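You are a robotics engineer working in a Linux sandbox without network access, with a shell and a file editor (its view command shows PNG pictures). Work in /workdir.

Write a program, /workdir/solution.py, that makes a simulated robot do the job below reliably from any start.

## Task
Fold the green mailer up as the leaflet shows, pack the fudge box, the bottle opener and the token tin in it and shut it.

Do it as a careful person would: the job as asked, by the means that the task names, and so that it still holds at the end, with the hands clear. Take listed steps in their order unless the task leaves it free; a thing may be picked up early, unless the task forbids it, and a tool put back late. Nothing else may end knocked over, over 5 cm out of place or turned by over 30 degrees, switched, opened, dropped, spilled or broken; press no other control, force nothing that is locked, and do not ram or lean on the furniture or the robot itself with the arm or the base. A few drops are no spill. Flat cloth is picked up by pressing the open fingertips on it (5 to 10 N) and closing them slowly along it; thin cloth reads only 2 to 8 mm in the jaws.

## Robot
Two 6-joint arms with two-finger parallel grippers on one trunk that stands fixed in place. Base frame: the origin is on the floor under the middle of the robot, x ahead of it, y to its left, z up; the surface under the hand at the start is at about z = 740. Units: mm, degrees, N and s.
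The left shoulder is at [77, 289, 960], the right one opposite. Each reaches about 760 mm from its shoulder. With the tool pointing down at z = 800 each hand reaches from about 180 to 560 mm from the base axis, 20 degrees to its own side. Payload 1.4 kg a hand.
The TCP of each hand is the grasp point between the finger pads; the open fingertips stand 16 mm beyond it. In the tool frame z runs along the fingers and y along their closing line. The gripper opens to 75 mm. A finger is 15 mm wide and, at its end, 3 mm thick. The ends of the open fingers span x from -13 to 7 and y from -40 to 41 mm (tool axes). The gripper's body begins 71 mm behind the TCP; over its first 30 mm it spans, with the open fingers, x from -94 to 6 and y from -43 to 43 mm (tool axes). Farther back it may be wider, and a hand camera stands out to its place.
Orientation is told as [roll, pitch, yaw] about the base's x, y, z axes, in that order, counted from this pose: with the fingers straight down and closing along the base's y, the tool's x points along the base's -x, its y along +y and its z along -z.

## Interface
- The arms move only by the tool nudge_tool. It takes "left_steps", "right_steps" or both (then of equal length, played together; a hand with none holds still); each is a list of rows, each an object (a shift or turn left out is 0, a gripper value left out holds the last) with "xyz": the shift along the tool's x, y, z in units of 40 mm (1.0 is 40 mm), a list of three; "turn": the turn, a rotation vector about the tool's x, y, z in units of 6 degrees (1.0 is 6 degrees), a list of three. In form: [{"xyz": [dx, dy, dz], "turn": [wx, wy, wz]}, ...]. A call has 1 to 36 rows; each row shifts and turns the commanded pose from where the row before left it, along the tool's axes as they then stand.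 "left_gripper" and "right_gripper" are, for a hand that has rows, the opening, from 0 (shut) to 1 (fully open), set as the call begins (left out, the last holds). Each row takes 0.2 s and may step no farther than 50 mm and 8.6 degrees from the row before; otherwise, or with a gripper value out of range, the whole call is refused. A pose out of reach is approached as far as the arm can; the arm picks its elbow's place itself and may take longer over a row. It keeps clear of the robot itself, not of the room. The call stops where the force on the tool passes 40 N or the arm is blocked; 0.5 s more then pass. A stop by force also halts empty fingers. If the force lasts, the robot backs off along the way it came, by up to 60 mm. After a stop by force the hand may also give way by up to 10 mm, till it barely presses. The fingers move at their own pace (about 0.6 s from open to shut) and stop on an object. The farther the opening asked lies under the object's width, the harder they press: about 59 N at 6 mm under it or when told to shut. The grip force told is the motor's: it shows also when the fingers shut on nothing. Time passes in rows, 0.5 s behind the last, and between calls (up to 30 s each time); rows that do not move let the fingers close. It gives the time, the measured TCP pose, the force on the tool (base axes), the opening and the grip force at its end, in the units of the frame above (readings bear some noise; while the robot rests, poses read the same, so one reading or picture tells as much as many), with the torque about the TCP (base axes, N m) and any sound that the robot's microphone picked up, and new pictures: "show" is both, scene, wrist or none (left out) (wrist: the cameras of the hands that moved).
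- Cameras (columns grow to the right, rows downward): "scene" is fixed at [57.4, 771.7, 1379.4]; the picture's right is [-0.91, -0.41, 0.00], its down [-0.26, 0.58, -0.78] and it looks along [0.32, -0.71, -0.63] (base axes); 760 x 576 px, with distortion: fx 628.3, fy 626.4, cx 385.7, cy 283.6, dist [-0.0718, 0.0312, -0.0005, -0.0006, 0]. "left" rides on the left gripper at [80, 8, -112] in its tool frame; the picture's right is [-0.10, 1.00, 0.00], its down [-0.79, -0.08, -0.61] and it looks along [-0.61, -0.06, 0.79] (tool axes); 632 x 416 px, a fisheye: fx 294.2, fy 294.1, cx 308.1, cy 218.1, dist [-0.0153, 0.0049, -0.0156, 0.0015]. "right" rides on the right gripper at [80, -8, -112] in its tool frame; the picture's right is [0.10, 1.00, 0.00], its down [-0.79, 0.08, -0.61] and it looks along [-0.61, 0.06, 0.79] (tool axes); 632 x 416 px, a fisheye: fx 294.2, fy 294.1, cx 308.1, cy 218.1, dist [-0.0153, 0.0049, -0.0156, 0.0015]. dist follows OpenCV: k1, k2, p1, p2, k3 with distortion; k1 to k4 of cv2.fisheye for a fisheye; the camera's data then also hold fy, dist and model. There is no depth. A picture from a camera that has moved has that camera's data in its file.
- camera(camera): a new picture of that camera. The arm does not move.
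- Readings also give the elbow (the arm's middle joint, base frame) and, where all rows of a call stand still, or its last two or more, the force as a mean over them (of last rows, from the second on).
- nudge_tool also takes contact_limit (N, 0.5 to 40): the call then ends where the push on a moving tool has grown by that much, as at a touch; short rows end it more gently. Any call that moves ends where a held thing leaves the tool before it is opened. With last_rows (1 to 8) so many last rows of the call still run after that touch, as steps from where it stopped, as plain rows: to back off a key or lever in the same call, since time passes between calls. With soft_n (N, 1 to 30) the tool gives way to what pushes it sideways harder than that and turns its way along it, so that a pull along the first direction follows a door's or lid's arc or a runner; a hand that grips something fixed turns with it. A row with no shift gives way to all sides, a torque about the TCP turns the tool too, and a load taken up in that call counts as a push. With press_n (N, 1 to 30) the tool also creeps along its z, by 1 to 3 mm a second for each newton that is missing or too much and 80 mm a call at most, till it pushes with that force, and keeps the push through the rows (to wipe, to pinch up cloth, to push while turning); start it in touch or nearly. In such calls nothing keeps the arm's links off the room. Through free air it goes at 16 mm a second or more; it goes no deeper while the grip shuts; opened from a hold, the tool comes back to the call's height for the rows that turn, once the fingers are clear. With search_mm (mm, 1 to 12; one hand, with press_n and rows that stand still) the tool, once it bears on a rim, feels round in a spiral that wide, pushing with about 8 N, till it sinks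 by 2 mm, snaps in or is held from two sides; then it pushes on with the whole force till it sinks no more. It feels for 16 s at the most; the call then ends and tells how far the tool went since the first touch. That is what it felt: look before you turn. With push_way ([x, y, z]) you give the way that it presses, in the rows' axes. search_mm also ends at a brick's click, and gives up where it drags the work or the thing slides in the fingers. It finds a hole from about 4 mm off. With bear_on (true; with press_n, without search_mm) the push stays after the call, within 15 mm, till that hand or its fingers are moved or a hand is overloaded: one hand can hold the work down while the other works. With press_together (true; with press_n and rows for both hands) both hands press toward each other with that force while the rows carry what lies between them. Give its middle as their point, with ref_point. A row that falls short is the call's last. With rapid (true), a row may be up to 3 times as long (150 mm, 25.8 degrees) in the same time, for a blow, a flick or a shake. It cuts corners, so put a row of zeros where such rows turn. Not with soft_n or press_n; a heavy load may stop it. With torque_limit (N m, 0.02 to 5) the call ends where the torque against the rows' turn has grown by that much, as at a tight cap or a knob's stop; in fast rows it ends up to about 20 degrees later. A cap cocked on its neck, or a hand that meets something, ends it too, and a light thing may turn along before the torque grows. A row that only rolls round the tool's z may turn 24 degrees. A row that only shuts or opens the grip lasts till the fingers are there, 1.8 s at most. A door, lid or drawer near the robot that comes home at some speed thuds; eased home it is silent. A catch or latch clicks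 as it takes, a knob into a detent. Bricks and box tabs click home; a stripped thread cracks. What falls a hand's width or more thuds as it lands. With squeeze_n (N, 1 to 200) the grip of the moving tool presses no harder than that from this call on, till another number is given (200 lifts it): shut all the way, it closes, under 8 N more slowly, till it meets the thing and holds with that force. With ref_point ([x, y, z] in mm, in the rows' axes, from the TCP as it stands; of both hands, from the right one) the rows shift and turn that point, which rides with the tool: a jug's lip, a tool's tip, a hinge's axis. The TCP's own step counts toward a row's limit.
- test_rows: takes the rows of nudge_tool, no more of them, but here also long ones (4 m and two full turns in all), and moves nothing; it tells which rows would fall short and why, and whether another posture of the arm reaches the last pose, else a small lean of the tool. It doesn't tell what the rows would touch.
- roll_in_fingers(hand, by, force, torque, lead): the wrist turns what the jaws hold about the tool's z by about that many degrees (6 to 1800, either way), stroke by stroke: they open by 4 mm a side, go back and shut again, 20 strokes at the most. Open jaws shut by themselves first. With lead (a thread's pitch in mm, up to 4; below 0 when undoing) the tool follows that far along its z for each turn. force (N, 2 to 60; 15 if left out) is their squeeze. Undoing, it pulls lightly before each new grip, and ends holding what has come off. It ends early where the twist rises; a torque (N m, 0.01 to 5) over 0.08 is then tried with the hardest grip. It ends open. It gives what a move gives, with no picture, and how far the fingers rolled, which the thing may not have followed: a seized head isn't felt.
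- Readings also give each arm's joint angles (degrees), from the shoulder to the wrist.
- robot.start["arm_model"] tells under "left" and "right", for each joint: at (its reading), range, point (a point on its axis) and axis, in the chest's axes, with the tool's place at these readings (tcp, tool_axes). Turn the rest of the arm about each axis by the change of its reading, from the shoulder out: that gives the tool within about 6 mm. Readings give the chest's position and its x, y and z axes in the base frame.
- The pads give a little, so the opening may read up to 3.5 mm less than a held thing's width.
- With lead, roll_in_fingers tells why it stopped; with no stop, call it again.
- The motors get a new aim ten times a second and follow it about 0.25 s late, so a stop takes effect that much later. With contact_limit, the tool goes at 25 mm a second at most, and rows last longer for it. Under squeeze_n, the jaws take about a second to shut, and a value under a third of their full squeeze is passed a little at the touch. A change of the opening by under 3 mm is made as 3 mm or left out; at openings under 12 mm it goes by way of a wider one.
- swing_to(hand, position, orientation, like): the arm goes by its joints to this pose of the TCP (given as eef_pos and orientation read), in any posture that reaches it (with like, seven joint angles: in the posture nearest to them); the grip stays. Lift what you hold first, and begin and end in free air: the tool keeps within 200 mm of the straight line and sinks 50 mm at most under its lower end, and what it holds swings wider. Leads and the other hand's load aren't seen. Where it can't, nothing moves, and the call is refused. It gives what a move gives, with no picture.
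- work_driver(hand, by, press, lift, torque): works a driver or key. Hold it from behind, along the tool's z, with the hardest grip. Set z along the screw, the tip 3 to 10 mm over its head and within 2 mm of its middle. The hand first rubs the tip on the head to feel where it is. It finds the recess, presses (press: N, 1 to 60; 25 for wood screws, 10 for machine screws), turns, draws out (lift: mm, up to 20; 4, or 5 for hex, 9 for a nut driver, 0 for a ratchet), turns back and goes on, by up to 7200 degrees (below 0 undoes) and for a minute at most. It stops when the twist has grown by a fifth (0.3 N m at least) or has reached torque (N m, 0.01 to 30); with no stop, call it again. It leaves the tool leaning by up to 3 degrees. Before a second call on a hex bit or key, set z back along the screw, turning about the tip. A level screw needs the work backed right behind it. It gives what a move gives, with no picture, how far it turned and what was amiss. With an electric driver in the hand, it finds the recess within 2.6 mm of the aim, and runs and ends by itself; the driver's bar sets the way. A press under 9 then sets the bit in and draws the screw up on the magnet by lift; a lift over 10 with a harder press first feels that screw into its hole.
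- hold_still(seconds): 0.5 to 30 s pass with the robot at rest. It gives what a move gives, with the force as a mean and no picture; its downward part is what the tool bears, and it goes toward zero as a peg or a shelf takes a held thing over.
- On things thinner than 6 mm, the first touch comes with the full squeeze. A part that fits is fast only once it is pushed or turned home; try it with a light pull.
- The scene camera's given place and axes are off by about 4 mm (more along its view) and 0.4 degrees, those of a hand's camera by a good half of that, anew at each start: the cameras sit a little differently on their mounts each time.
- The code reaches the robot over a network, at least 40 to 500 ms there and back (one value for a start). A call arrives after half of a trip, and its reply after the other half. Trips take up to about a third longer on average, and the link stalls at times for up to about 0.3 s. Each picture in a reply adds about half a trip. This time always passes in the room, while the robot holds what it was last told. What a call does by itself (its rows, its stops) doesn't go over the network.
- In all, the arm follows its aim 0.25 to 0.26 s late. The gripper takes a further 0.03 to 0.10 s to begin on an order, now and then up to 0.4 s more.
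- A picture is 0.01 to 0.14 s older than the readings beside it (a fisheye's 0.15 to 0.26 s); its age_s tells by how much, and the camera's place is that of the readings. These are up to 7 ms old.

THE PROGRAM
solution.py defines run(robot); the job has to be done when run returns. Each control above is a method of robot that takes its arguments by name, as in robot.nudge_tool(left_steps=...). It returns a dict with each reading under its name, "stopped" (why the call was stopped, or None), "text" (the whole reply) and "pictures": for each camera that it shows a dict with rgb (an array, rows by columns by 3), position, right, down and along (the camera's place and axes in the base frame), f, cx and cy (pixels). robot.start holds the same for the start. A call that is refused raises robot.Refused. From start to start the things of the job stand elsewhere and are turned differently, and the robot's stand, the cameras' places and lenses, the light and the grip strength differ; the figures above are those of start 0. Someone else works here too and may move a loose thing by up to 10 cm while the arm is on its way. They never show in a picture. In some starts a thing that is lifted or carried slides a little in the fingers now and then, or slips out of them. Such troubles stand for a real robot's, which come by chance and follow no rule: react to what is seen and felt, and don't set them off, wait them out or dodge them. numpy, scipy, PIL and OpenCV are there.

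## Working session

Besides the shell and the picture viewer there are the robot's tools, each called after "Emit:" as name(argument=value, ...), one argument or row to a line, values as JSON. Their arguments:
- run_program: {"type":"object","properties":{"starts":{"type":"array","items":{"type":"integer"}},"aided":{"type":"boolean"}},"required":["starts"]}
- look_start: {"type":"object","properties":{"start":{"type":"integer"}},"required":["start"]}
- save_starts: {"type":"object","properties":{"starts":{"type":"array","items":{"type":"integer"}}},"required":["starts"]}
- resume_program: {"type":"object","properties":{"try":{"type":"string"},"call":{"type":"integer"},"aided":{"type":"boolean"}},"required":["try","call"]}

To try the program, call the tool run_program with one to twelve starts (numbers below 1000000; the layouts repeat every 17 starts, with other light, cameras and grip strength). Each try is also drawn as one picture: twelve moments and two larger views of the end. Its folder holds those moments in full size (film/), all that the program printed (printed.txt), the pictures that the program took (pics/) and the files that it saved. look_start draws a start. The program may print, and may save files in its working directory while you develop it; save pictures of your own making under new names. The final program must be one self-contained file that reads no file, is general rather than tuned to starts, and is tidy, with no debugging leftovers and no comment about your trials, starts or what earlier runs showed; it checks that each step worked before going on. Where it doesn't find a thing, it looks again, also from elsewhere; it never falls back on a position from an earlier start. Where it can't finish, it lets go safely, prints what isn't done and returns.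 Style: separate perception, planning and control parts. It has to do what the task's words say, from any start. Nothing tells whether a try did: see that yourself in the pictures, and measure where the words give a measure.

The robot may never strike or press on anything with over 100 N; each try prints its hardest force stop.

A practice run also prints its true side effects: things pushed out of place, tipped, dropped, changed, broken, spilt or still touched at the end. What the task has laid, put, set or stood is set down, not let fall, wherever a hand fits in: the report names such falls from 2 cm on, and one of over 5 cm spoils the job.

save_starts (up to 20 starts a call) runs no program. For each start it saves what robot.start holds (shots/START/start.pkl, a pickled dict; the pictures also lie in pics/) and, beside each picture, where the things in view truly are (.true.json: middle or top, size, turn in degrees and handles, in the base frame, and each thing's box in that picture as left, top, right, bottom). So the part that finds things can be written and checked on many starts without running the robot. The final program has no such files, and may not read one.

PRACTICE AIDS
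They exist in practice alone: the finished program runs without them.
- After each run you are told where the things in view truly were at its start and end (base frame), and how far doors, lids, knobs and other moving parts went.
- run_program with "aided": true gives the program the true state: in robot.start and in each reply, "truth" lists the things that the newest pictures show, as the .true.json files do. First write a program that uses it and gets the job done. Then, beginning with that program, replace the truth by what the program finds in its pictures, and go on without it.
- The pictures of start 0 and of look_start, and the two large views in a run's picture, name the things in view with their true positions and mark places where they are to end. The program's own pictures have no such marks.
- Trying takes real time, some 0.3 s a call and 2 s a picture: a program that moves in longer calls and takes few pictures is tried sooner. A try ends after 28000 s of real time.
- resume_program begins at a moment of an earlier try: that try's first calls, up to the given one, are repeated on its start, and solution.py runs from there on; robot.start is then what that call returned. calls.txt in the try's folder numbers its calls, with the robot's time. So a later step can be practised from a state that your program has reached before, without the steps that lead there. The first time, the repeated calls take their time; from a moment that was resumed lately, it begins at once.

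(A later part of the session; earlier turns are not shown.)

Emit:
resume_program(
  try="005_start16",
  call=35,
  aided=true,
)

```text
start 16: the program ran to its end; ended at 224 s after 249 calls; force stops 0; side effects: none; picture: runs/008_start16/film.png
truly, at the start (base frame, mm): green mailer middle [448.0, 8.0, 741.0], turned -94.0 degrees; fudge box middle [599.0, 433.0, 748.0], turned 173.0 degrees; green mailer inside top [452.0, 7.0, 743.0], turned -94.0 degrees; bottle opener middle [699.0, -274.0, 748.0], turned -14.0 degrees; token tin middle [587.0, -212.0, 748.0], turned 62.0 degrees; green mailer left front ear middle [367.0, 134.0, 741.0], turned to -0.0 degrees (shut 90.0, open 0.0); green mailer front wall middle [358.0, 13.0, 741.0], turned to -0.0 degrees (shut 90.0, open 0.0); green mailer left outer wall middle [456.0, 137.0, 741.0], turned to -0.0 degrees (shut 90.0, open 0.0); green mailer left wall top middle [459.0, 172.0, 741.0], turned to 0.0 degrees (shut 90.0, open 0.0); green mailer right front ear middle [351.0, -108.0, 741.0], turned to -0.0 degrees (shut 90.0, open 0.0); green mailer left inner wall middle [461.0, 206.0, 741.0], turned to 0.0 degrees (shut 90.0, open 0.0); green mailer left back ear middle [545.0, 123.0, 741.0], turned to 0.0 degrees (shut 90.0, open 0.0); green mailer right outer wall middle [440.0, -122.0, 741.0], turned to -0.0 degrees (shut 90.0, open 0.0); green mailer back wall middle [538.0, 2.0, 741.0], turned to -0.0 degrees (shut 90.0, open 0.0); green mailer right wall top middle [437.0, -157.0, 741.0], turned to 0.0 degrees (shut 90.0, open 0.0); green mailer right inner wall middle [435.0, -191.0, 741.0], turned to 0.0 degrees (shut 90.0, open 0.0)
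truly, at the end (base frame, mm): green mailer middle [456.0, 3.0, 741.0], turned -90.0 degrees; fudge box middle [599.0, 433.0, 748.0], turned 173.0 degrees; green mailer inside top [460.0, 3.0, 743.0], turned -90.0 degrees; bottle opener middle [699.0, -274.0, 748.0], turned -14.0 degrees; token tin middle [587.0, -212.0, 748.0], turned 62.0 degrees; green mailer left inner wall middle [458.0, 203.0, 742.0], turned to -0.0 degrees (shut 90.0, open 0.0); green mailer right inner wall middle [455.0, -196.0, 742.0], turned to -0.1 degrees (shut 90.0, open 0.0); green mailer right front ear middle [366.0, -117.0, 742.0], turned to 0.0 degrees (shut 90.0, open 0.0); green mailer left front ear middle [368.0, 125.0, 742.0], turned to 0.0 degrees (shut 90.0, open 0.0); green mailer left wall top middle [458.0, 168.0, 742.0], turned to -0.0 degrees (shut 90.0, open 0.0); green mailer right wall top middle [455.0, -161.0, 742.0], turned to -0.2 degrees (shut 90.0, open 0.0); green mailer left outer wall middle [457.0, 133.0, 742.0], turned to 0.2 degrees (shut 90.0, open 0.0); green mailer right outer wall middle [455.0, -127.0, 742.0], turned to 0.4 degrees (shut 90.0, open 0.0); green mailer left back ear middle [547.0, 124.0, 742.0], turned to 0.1 degrees (shut 90.0, open 0.0); green mailer right back ear middle [545.0, -118.0, 742.0], turned to 0.3 degrees (shut 90.0, open 0.0); green mailer front wall middle [366.0, 4.0, 742.0], turned to 0.9 degrees (shut 90.0, open 0.0)
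truly, parts that move: green mailer left front ear turns from 90 (shut) to 0 (open) degrees: -0 at the start, -0 to -0 on the way, 0 at the end; green mailer front wall turns from 90 (shut) to 0 (open) degrees: -0 at the start, -0 to 1.2 on the way, 0.9 at the end; green mailer left outer wall turns from 90 (shut) to 0 (open) degrees: -0 at the start, -0 to 0.2 on the way, 0.2 at the end; green mailer left wall top turns from 90 (shut) to 0 (open) degrees: 0 at the start, 0 to 0 on the way, -0 at the end; green mailer right front ear turns from 90 (shut) to 0 (open) degrees: -0 at the start, -0 to -0 on the way, 0 at the end; green mailer left inner wall turns from 90 (shut) to 0 (open) degrees: 0 at the start, 0 to 0 on the way, -0 at the end; green mailer left back ear turns from 90 (shut) to 0 (open) degrees: 0 at the start, 0 to 0.1 on the way, 0.1 at the end; green mailer right outer wall turns from 90 (shut) to 0 (open) degrees: -0 at the start, -0 to 0.5 on the way, 0.4 at the end
```

```bash
cd /workdir; cat $(./last)/log.txt | cut -c1-400
```

```text
in [49.5, -119.3, 0.1] F [3.8, -7.8, 3.0] M=[452.0, 6.0, 741.0, -93.0, 0]
lift [53.1, -96.7, 46.1] F [0.5, -0.9, -2.8] M=[453.0, 5.0, 741.0, -92.0, 0] front=1.2
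release [47.5, -144.8, 48.5] F [-3.7, 3.2, -1.9] M=[453.0, 5.0, 741.0, -92.0, 0] front=1.2
90 [46.4, -62.7, 49.8] F [2.2, -3.2, 1.1] M=[455.0, 4.0, 741.0, -91.0, 0] front=0.9
held [46.4, -62.9, 49.4] F [3.2, -3.5, 1.5] M=[456.0, 4.0, 741.0, -91.0, 0] front=0.9
release [45.6, -145.3, 59.0] F [-3.5, 3.4, -2.3] M=[456.0, 4.0, 741.0, -91.0, 0] front=0.9
wait [46.1, -145.4, 59.0] F [-3.7, 3.0, -2.6] M=[456.0, 4.0, 741.0, -91.0, 0] front=0.9
120 [47.0, -37.6, 43.6] F [4.2, -4.3, 1.5] M=[456.0, 4.0, 741.0, -91.0, 0] front=1.0
release [45.1, -144.9, 59.1] F [-4.2, 2.8, -2.2] M=[456.0, 4.0, 741.0, -91.0, 0] front=1.0
150 [47.5, -19.3, 26.6] F [3.1, -4.4, 3.3] M=[457.0, 3.0, 741.0, -91.0, 0] front=1.0
release [45.0, -144.7, 59.0] F [-3.2, 3.3, -2.7] M=[457.0, 3.0, 741.0, -91.0, 0] front=1.0
above [247.9, -3.3, 2.1] F [1.9, 2.4, 6.6] M=[457.0, 3.0, 741.0, -91.0, 0] front=1.0
in [237.6, -3.3, 1.7] F [6.8, -6.0, 4.9] M=[457.0, 3.0, 741.0, -91.0, 0] front=1.0
lift [196.9, -5.6, 60.7] F [0.1, -0.9, -2.6] M=[457.0, 3.0, 741.0, -91.0, 0] R outer=0.5 front=1.0
under [172.3, -5.4, 50.0] F [-0.2, 0.1, 3.0] M=[457.0, 3.0, 741.0, -91.0, 0] R outer=0.5 front=1.0
fwd [141.7, -2.5, 42.8] F [1.7, -6.5, 1.5] M=[457.0, 3.0, 741.0, -91.0, 0] R outer=0.5 front=1.0
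fwd [106.0, -1.1, 43.8] F [1.7, -6.7, 1.2] M=[457.0, 3.0, 741.0, -91.0, 0] R outer=0.5 front=1.0
release [252.5, -0.7, 59.5] F [-1.1, -7.0, 1.2] M=[457.0, 3.0, 741.0, -91.0, 0] R outer=0.5 front=1.0
before swing [0.4, -1.1, 0.8, 0.4, 0.4, 0.4]
swing 142.1 [4.7, -1.3, -2.1, 0.2, -0.1, 0.3] .3
right_joint angles: [2.4, 13.5, 0.0, 104.8, 65.2, 91.4, 1.9]
right_elbow: [141.9, -297.1, 1217.0]
chest position: [-0.1, -0.0, 959.9]
chest axes: [[1.0, 0.0, 0.0], [0.0, 1.0, 0.0], [0.0, 0.0, 1.0]]
[-2.9, 2.0, -1.9, 0.0, 0.5, 0.3] [0.1, 1.2, -1.4, 0.6, 0.0, 0.5]
[1.0, -0.2, 0.4, 0.0, -0.3, -0.1] [-0.3, -1.1, 0.9, -0.6, 0.6, -0.5]
[-1.7, 0.8, -0.8, -0.2, 0.2, -0.1] [0.1, 1.3, -1.3, 0.6, -0.2, 0.2]
[1.0, 0.1, 0.0, -0.1, -0.3, -0.0] [-0.4, -1.2, 0.8, -0.5, 0.5, -0.7]
220 236.34
every row is in reach
left hand would fall short: row 33 (row 33: the arm would meet the other arm; short by 4.0 mm and 0.0 degrees; another posture of the arm reaches the last pose)
every row is in reach
```

```bash
cd /workdir && ls -la . src x runs && wc -l src/*.py x/*.py && cat mk
```

```text
.:
total 37120
drwxr-xr-x  8 agent agent     4096 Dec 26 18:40 .
drwxr-xr-x 22 root  root      4096 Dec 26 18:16 ..
-rw-r--r--  1 agent agent     1435 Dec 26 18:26 cam.py
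-rw-r--r--  1 agent agent     2023 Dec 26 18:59 dry.py
-rw-r--r--  1 agent agent 37885951 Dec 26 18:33 fit0.pkl
-rw-r--r--  1 agent agent     3418 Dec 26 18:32 fit0.py
-rw-r--r--  1 agent agent     1600 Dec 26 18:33 fit1.py
-rw-r--r--  1 agent agent     1332 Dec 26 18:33 fit2.py
-rw-r--r--  1 agent agent      681 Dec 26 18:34 fit3.py
-rw-r--r--  1 agent agent      782 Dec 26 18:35 fit4.py
-rwxr-xr-x  1 agent agent       60 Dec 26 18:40 last
-rw-r--r--  1 agent agent      221 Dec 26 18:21 lib0.py
-rwxr-xr-x  1 agent agent      138 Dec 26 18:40 mk
-rw-r--r--  1 agent agent      823 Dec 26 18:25 mont.py
drwxr-xr-x  2 agent agent     4096 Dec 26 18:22 pics
drwxr-xr-x  9 agent agent     4096 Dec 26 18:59 runs
drwxr-xr-x 19 agent agent     4096 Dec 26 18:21 shots
-rw-r--r--  1 agent agent    31337 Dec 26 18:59 solution.py
drwxr-xr-x  2 agent agent     4096 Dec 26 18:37 src
drwxr-xr-x  3 agent agent     4096 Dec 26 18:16 start0
-rw-r--r--  1 agent agent      754 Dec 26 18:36 t1.py
-rw-r--r--  1 agent agent      625 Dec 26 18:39 t2.py
drwxr-xr-x  2 agent agent     4096 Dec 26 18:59 x

runs:
total 36
drwxr-xr-x 9 agent agent 4096 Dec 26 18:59 .
drwxr-xr-x 8 agent agent 4096 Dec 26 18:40 ..
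drwxr-xr-x 4 agent agent 4096 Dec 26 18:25 002_start1
drwxr-xr-x 4 agent agent 4096 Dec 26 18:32 003_start16
drwxr-xr-x 4 agent agent 4096 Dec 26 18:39 004_start16
drwxr-xr-x 4 agent agent 4096 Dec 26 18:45 005_start16
drwxr-xr-x 4 agent agent 4096 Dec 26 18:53 006_start16
drwxr-xr-x 4 agent agent 4096 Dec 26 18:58 007_start16
drwxr-xr-x 4 agent agent 4096 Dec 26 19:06 008_start16

src:
total 40
drwxr-xr-x 2 agent agent 4096 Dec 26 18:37 .
drwxr-xr-x 8 agent agent 4096 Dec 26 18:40 ..
-rw-r--r-- 1 agent agent 2218 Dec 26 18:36 a_geom.py
-rw-r--r-- 1 agent agent 3836 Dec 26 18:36 b_kin.py
-rw-r--r-- 1 agent agent 3452 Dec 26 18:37 c_cam.py
-rw-r--r-- 1 agent agent 3646 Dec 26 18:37 d_mailer.py
-rw-r--r-- 1 agent agent 2022 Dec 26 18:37 e_see.py
-rw-r--r-- 1 agent agent 9290 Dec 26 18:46 f_ctl.py

x:
total 48
drwxr-xr-x 2 agent agent 4096 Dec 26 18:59 .
drwxr-xr-x 8 agent agent 4096 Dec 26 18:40 ..
-rw-r--r-- 1 agent agent  578 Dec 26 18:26 base.py
-rw-r--r-- 1 agent agent 2540 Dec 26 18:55 cal.py
-rw-r--r-- 1 agent agent  801 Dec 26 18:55 dbg.py
-rw-r--r-- 1 agent agent 1812 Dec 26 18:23 e1.py
-rw-r--r-- 1 agent agent 1329 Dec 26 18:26 e2.py
-rw-r--r-- 1 agent agent  987 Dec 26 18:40 e3.py
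-rw-r--r-- 1 agent agent 2184 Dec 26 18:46 e4.py
-rw-r--r-- 1 agent agent 2087 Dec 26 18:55 e5.py
-rw-r--r-- 1 agent agent 3532 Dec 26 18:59 e6.py
-rw-r--r-- 1 agent agent 1553 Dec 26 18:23 kin.py
   78 src/a_geom.py
   73 src/b_kin.py
   74 src/c_cam.py
   79 src/d_mailer.py
   38 src/e_see.py
  192 src/f_ctl.py
   13 x/base.py
   40 x/cal.py
   16 x/dbg.py
   35 x/e1.py
   26 x/e2.py
   15 x/e3.py
   37 x/e4.py
   30 x/e5.py
   49 x/e6.py
   30 x/kin.py
  825 total
#!/bin/bash
cd /workdir; cat src/[a-y]_*.py x/dbg.py x/cal.py x/$1.py > solution.py; [ "$2" = nodry ] || python3 dry.py $2 2>&1 | tail -4
```

```bash
cd /workdir && cat src/a_geom.py src/b_kin.py src/c_cam.py src/d_mailer.py
```

```text
import numpy as np
import cv2
from scipy import ndimage, optimize
from scipy.spatial.transform import Rotation

# ======================================================================
# Geometry: poses are 4 x 4 matrices, lengths in mm, angles in degrees
# ======================================================================

DOWN = np.diag([-1.0, 1.0, -1.0])
TABLE_Z = 740.0


def rot(vector):
    """Rotation matrices from rotation vectors."""
    v = np.radians(np.asarray(vector, float))
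    return Rotation.from_rotvec(v.reshape(-1, 3)).as_matrix().reshape(v.shape[:-1] + (3, 3))


def unrot(matrix):
    """Rotation vectors from rotation matrices."""
    m = np.asarray(matrix)[..., :3, :3]
    return np.degrees(Rotation.from_matrix(m.reshape(-1, 3, 3)).as_rotvec()).reshape(m.shape[:-2] + (3,))


def frame(rotation=np.eye(3), origin=(0, 0, 0)):
    rotation, origin = np.asarray(rotation, float), np.asarray(origin, float)
    pose = np.zeros(np.broadcast_shapes(rotation.shape[:-2], origin.shape[:-1]) + (4, 4))
    pose[..., :3, :3], pose[..., :3, 3], pose[..., 3, 3] = rotation, origin, 1
    return pose


def shift(x, y, z):
    return frame(origin=(x, y, z))


def turn_about(point, vector):
    r = rot(vector)
    return frame(r, point - r @ np.asarray(point, float))


def flat_pose(x, y, yaw):
    """A frame that lies on the table."""
    return frame(rot([0, 0, yaw]), (x, y, TABLE_Z))


def yaw_of(pose):
    return np.degrees(np.arctan2(pose[1, 0], pose[0, 0]))


def wrap(angle, period=360):
    return (angle + period / 2) % period - period / 2


def apply(pose, points):
    return np.asarray(points, float) @ pose[:3, :3].T + pose[:3, 3]


def unit(v):
    v = np.asarray(v, float)
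    return v / (np.linalg.norm(v, axis=-1, keepdims=True) + 1e-12)


def gap(a, b):
    """Shift and turn that lead from pose b to pose a."""
    turn = unrot(a[..., :3, :3] @ np.swapaxes(b[..., :3, :3], -1, -2))
    return np.concatenate([a[..., :3, 3] - b[..., :3, 3], turn], -1)


def nudged(pose, step):
    return frame(rot(step[..., 3:]) @ pose[..., :3, :3], pose[..., :3, 3] + step[..., :3])


def blend(a, b, share):
    return nudged(a, np.multiply.outer(share, gap(b, a)))


inv = np.linalg.inv


# ======================================================================
# Arm kinematics, and the model of how the true hand differs from its reading
# ======================================================================

JOINTS = [0, 1, 3, 4, 5, 6]
STIFFNESS = np.radians([80, 80, 80, 40, 10, 10])           # N m per degree
FRICTION_LAG = np.array([0.3, 1.25, 0.9, 0.7, 0.7, 0.55])  # degrees
BACKLASH = 0.14
# joint zeros (6), base shift and turn (6), tool shift and turn (6), sag of joints 2 to 5 (4)
ERROR_SPREAD = np.array([1, 1, 1, 4, 1, 1, 15, 15, 8, 1, 1.5, 1, 2, 2, 2, .3, .3, .3, .05, .08, .3, .5])
ERROR_MEAN = np.concatenate([np.zeros(18), [0.03, 0.03, 0.5, 0.8]])


class Chain:
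    """Forward and inverse kinematics of one arm; all methods take batches."""

    def __init__(self, model, chest):
        self.at = np.array(model["at"])[JOINTS]
        self.limits = np.array(model["range"])[JOINTS]
        self.points = np.array(model["point"])[JOINTS] + chest
        self.axes = unit(np.array(model["axis"])[JOINTS])
        axes = Rotation.from_matrix(np.array(model["tool_axes"]).T).as_matrix()
        self.tool = frame(axes, np.array(model["tcp"]) + chest)

    def links(self, q):
        """The tool's pose, and a point and the axis of each joint."""
        turns = rot((q - self.at)[..., None] * self.axes)
        moves = frame(turns, self.points - (turns @ self.points[..., None])[..., 0])
        pose, points, axes = frame(origin=np.zeros(q.shape[:-1] + (3,))), [], []
        for i in range(6):
            points.append(pose[..., :3, :3] @ self.points[i] + pose[..., :3, 3])
            axes.append(pose[..., :3, :3] @ self.axes[i])
            pose = pose @ moves[..., i, :, :]
        return pose @ self.tool, np.stack(points, -2), np.stack(axes, -2)

    def read_pose(self, q):
        return self.links(q)[0]

    def jacobian(self, q, tool_point=(0, 0, 0)):
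        """Shift (mm) and turn (degrees) per degree of each joint."""
        pose, points, axes = self.links(q)
        at = pose[..., :3, :3] @ np.asarray(tool_point, float) + pose[..., :3, 3]
        return np.swapaxes(np.concatenate([np.radians(np.cross(axes, at[..., None, :] - points)), axes], -1), -1, -2)

    def weight_torque(self, q):
        pose, points, axes = self.links(q)
        hand = pose[..., :3, :3] @ np.array([-43.0, 0, -110]) + pose[..., :3, 3]
        masses = [(points[..., 1:3, :].mean(-2), 1.3, 1), (points[..., 2:4, :].mean(-2), 1.0, 2),
                  (points[..., 4, :], 0.4, 3), (hand, 1.0, 5)]
        return sum((np.cross(c[..., None, :] - points, [0, 0, -9.81e-3 * kg]) * axes).sum(-1) * (np.arange(6) <= last)
                   for c, kg, last in masses)

    def true_pose(self, q, errors):
        sag = self.weight_torque(q) * np.concatenate([[0], errors[18:22], [0]])
        base = shift(*errors[6:9]) @ turn_about(self.points[0], errors[9:12])
        return base @ self.read_pose(q + errors[:6] + sag) @ frame(rot(errors[15:18]), errors[12:15])

    def solve(self, poses, q, errors=None):
        """Joint angles for the poses (true ones, given errors), and by how many mm each is missed."""
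        q = np.broadcast_to(q, poses.shape[:-2] + (6,)).copy()
        scale = np.array([1, 1, 1, 3, 3, 3.0])
        for _ in range(40):
            miss = gap(poses, self.read_pose(q) if errors is None else self.true_pose(q, errors)) * scale
            if np.abs(miss).max() < 0.03:
                break
            j = self.jacobian(q) * scale[:, None]
            jt = np.swapaxes(j, -1, -2)
            step = np.linalg.solve(jt @ j + 0.01 * np.eye(6), jt @ miss[..., None])[..., 0]
            step /= np.maximum(1, np.abs(step).max(-1, keepdims=True) / 25)
            q = np.clip(q + step, self.limits[:, 0] + 2, self.limits[:, 1] - 2)
        return q, np.linalg.norm(miss, axis=-1)


# ======================================================================
# Perception: cameras
# ======================================================================

class View:
    """A picture with its lens; pose is the camera's frame (right, down, along)."""

    def __init__(self, picture):
        self.rgb = np.asarray(picture["rgb"], np.float32)
        self.focal = np.array([picture["f"], picture.get("fy", picture["f"])])
        self.centre = np.array([picture["cx"], picture["cy"]])
        self.dist = np.array(picture.get("dist", np.zeros(5)), float)
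        self.fisheye = picture.get("model") == "fisheye"
        axes = Rotation.from_matrix(np.array([picture[k] for k in ("right", "down", "along")]).T).as_matrix()
        self.pose = frame(axes, picture["position"])

    def pixels(self, local):
        """Pixels of points given in the camera's frame, and which of them are in the picture."""
        x, y, z = np.moveaxis(local, -1, 0)
        k = self.dist
        if self.fisheye:
            r = np.hypot(x, y) + 1e-9
            a = np.arctan2(r, z)
            s = a * (1 + a**2 * (k[0] + a**2 * (k[1] + a**2 * (k[2] + a**2 * k[3])))) / r
            u, v, seen = x * s, y * s, a < 1.08
        else:
            x, y = x / np.maximum(z, 1), y / np.maximum(z, 1)
            r2 = np.minimum(x * x + y * y, 4)
            s = 1 + r2 * (k[0] + r2 * (k[1] + r2 * k[4]))
            u = x * s + 2 * k[2] * x * y + k[3] * (r2 + 2 * x * x)
            v = y * s + k[2] * (r2 + 2 * y * y) + 2 * k[3] * x * y
            seen = (z > 1) & (r2 < 1.6)
        uv = np.stack([u, v], -1) * self.focal + self.centre
        size = np.array(self.rgb.shape[1::-1])
        return uv, seen & np.all((uv > 2) & (uv < size - 3), -1)

    def project(self, points, pose=None):
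        pose = self.pose if pose is None else pose
        return self.pixels((np.asarray(points, float) - pose[:3, 3]) @ pose[:3, :3])

    def sample(self, uv, image=None):
        uv = uv.astype(np.float32)
        return cv2.remap(self.rgb if image is None else image, uv[..., 0], uv[..., 1], cv2.INTER_LINEAR)


FINGER_CORNERS = np.array([[6.5, -39, 15], [6.5, 39, 15]])


def finger_tips(view, mount):
    """Pixels of the two open fingertips, near where the camera's nominal mount puts them; None if unclear."""
    found = []
    for side in (-1, 1):
        tip, inside = view.project([FINGER_CORNERS[(side + 1) // 2], [-6, side * 39, -14]], mount)[0]
        corner = np.round(tip).astype(int) - 30
        patch = cv2.GaussianBlur(view.rgb[corner[1]:corner[1] + 90, corner[0]:corner[0] + 60], (0, 0), 0.6)
        u, v = np.round(inside).astype(int) - corner
        finger = np.median(patch[v - 3:v + 4, u - 3:u + 4].reshape(-1, 3), 0)
        around = patch[12:18, 18:42].reshape(-1, 3)
        contrast = np.median(around, 0) - finger
        share = (patch - finger) @ contrast / (contrast @ contrast + 1e-6)
        if np.linalg.norm(contrast) < 20 or share[12:18, 18:42].std() > 0.15:
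            return None
        labels = ndimage.label(ndimage.binary_opening(share < 0.5, np.ones((2, 2))))[0]
        rows, cols = np.nonzero((labels == labels[v, u]) & (labels > 0))
        if not len(rows):
            return None
        near = rows < rows.min() + 4
        seen = corner + [cols[near].mean(), rows[near].mean() - 2]
        if np.linalg.norm(seen - tip) > 14:
            return None
        found.append(seen)
    return np.array(found)


# ======================================================================
# The mailer: panels as cut from the flat blank. x runs along the long walls, y toward the lid.
# ======================================================================

BOARD = 2.6
LEFT, RIGHT = -1, 1


def mirrored(half):
    return half + [(-x, y) for x, y in half[::-1]]


def blank_panels():
    """name: (parent, a point of the crease, the flat direction away from the crease, outline)."""
    notch = [(10, -121.8), (7, -114.8), (0.1, -111.8)]
    panels = {
        "base": (None, None, None, mirrored([(98.4, -59), (98.4, 59)])),
        "front": ("base", (0, -59), (0, -1), mirrored(notch[::-1] + [(95, -121.8), (95, -59)])),
        "back": ("base", (0, 59), (0, 1), mirrored([(95, 59), (95, 122)])),
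        "lid": ("back", (0, 122), (0, 1), mirrored([(87, 122), (87, 236.7)])),
        "tuck": ("lid", (0, 236.7), (0, 1), mirrored([(82.5, 236.7), (82.2, 274.6), (77, 286.9), (65.1, 294.4)])),
    }
    ear = [(95, 62), (145, 62), (149.5, 66), (149.5, 104.1), (124.4, 118), (95, 119.9)]
    wing = [(87, 124.7), (99.9, 127.3), (112.5, 135.5), (126.3, 150.2), (140.8, 172.9), (140.8, 211.8), (87, 230.8)]
    for s in (LEFT, RIGHT):
        for name, parent, crease, outline in (
                ("front ear", "front", 95, [(x, -y) for x, y in ear]),
                ("back ear", "back", 95, ear),
                ("outer", "base", 98.4, [(98.4, -60.5), (161.3, -60.5), (161.3, 60.5), (98.4, 60.5)]),
                ("top", ("outer", s), 161.3, [(161.3, -56.6), (168.1, -56.3), (168.1, 56.3), (161.3, 56.6)]),
                ("inner", ("top", s), 168.1, [(168.1, -56.3), (228.7, -53.4), (228.7, 53.4), (168.1, 56.3)]),
                ("wing", "lid", 87, wing)):
            panels[name, s] = (parent, (s * crease, 0), (s, 0), [(s * x, y) for x, y in outline])
    return panels


PANELS = blank_panels()


def panel_poses(angles):
    """Where each panel's flat coordinates lie in the base panel's frame, at these crease angles."""
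    poses = {}
    for name, (parent, crease, away, _) in PANELS.items():
        if parent is None:
            poses[name] = np.eye(4)
        else:
            axis = np.array([away[1], -away[0], 0.0])
            poses[name] = poses[parent] @ turn_about(np.array([*crease, BOARD / 2]), axis * angles.get(name, 0))
    return poses


def on_blank(points):
    """Which flat points lie on the card."""
    shapes = [np.array(p[3], np.float32) for p in PANELS.values()]
    return np.array([any(cv2.pointPolygonTest(s, (float(x), float(y)), False) >= 0 for s in shapes) for x, y in points])


def blank_rim(step=4.0):
    """Points along the flat blank's outer rim, with their outward normals."""
    points, normals = [], []
    for *_, outline in PANELS.values():
        corners = np.array(outline, float)
        sense = np.sign(cv2.contourArea(corners.astype(np.float32), True))
        for a, b in zip(corners, np.roll(corners, -1, 0)):
            length = np.linalg.norm(b - a)
            if length > 11:
                along = np.linspace(3, length - 3, max(2, int(length / step)))
                points += list(a + np.outer(along, (b - a) / length))
                normals += [sense * np.array([b[1] - a[1], a[0] - b[0]]) / length] * len(along)
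    points, normals = np.array(points), np.array(normals)
    tab = (np.abs(points[:, 0]) > 225) & (np.abs(np.abs(points[:, 1]) - 31) < 13)
    keep = ~on_blank(points + 5 * normals) & ~tab
    return (np.column_stack([points[keep], np.full(keep.sum(), BOARD)]),
            np.column_stack([normals[keep], np.zeros(keep.sum())]))


RIM, RIM_NORMALS = blank_rim()
```

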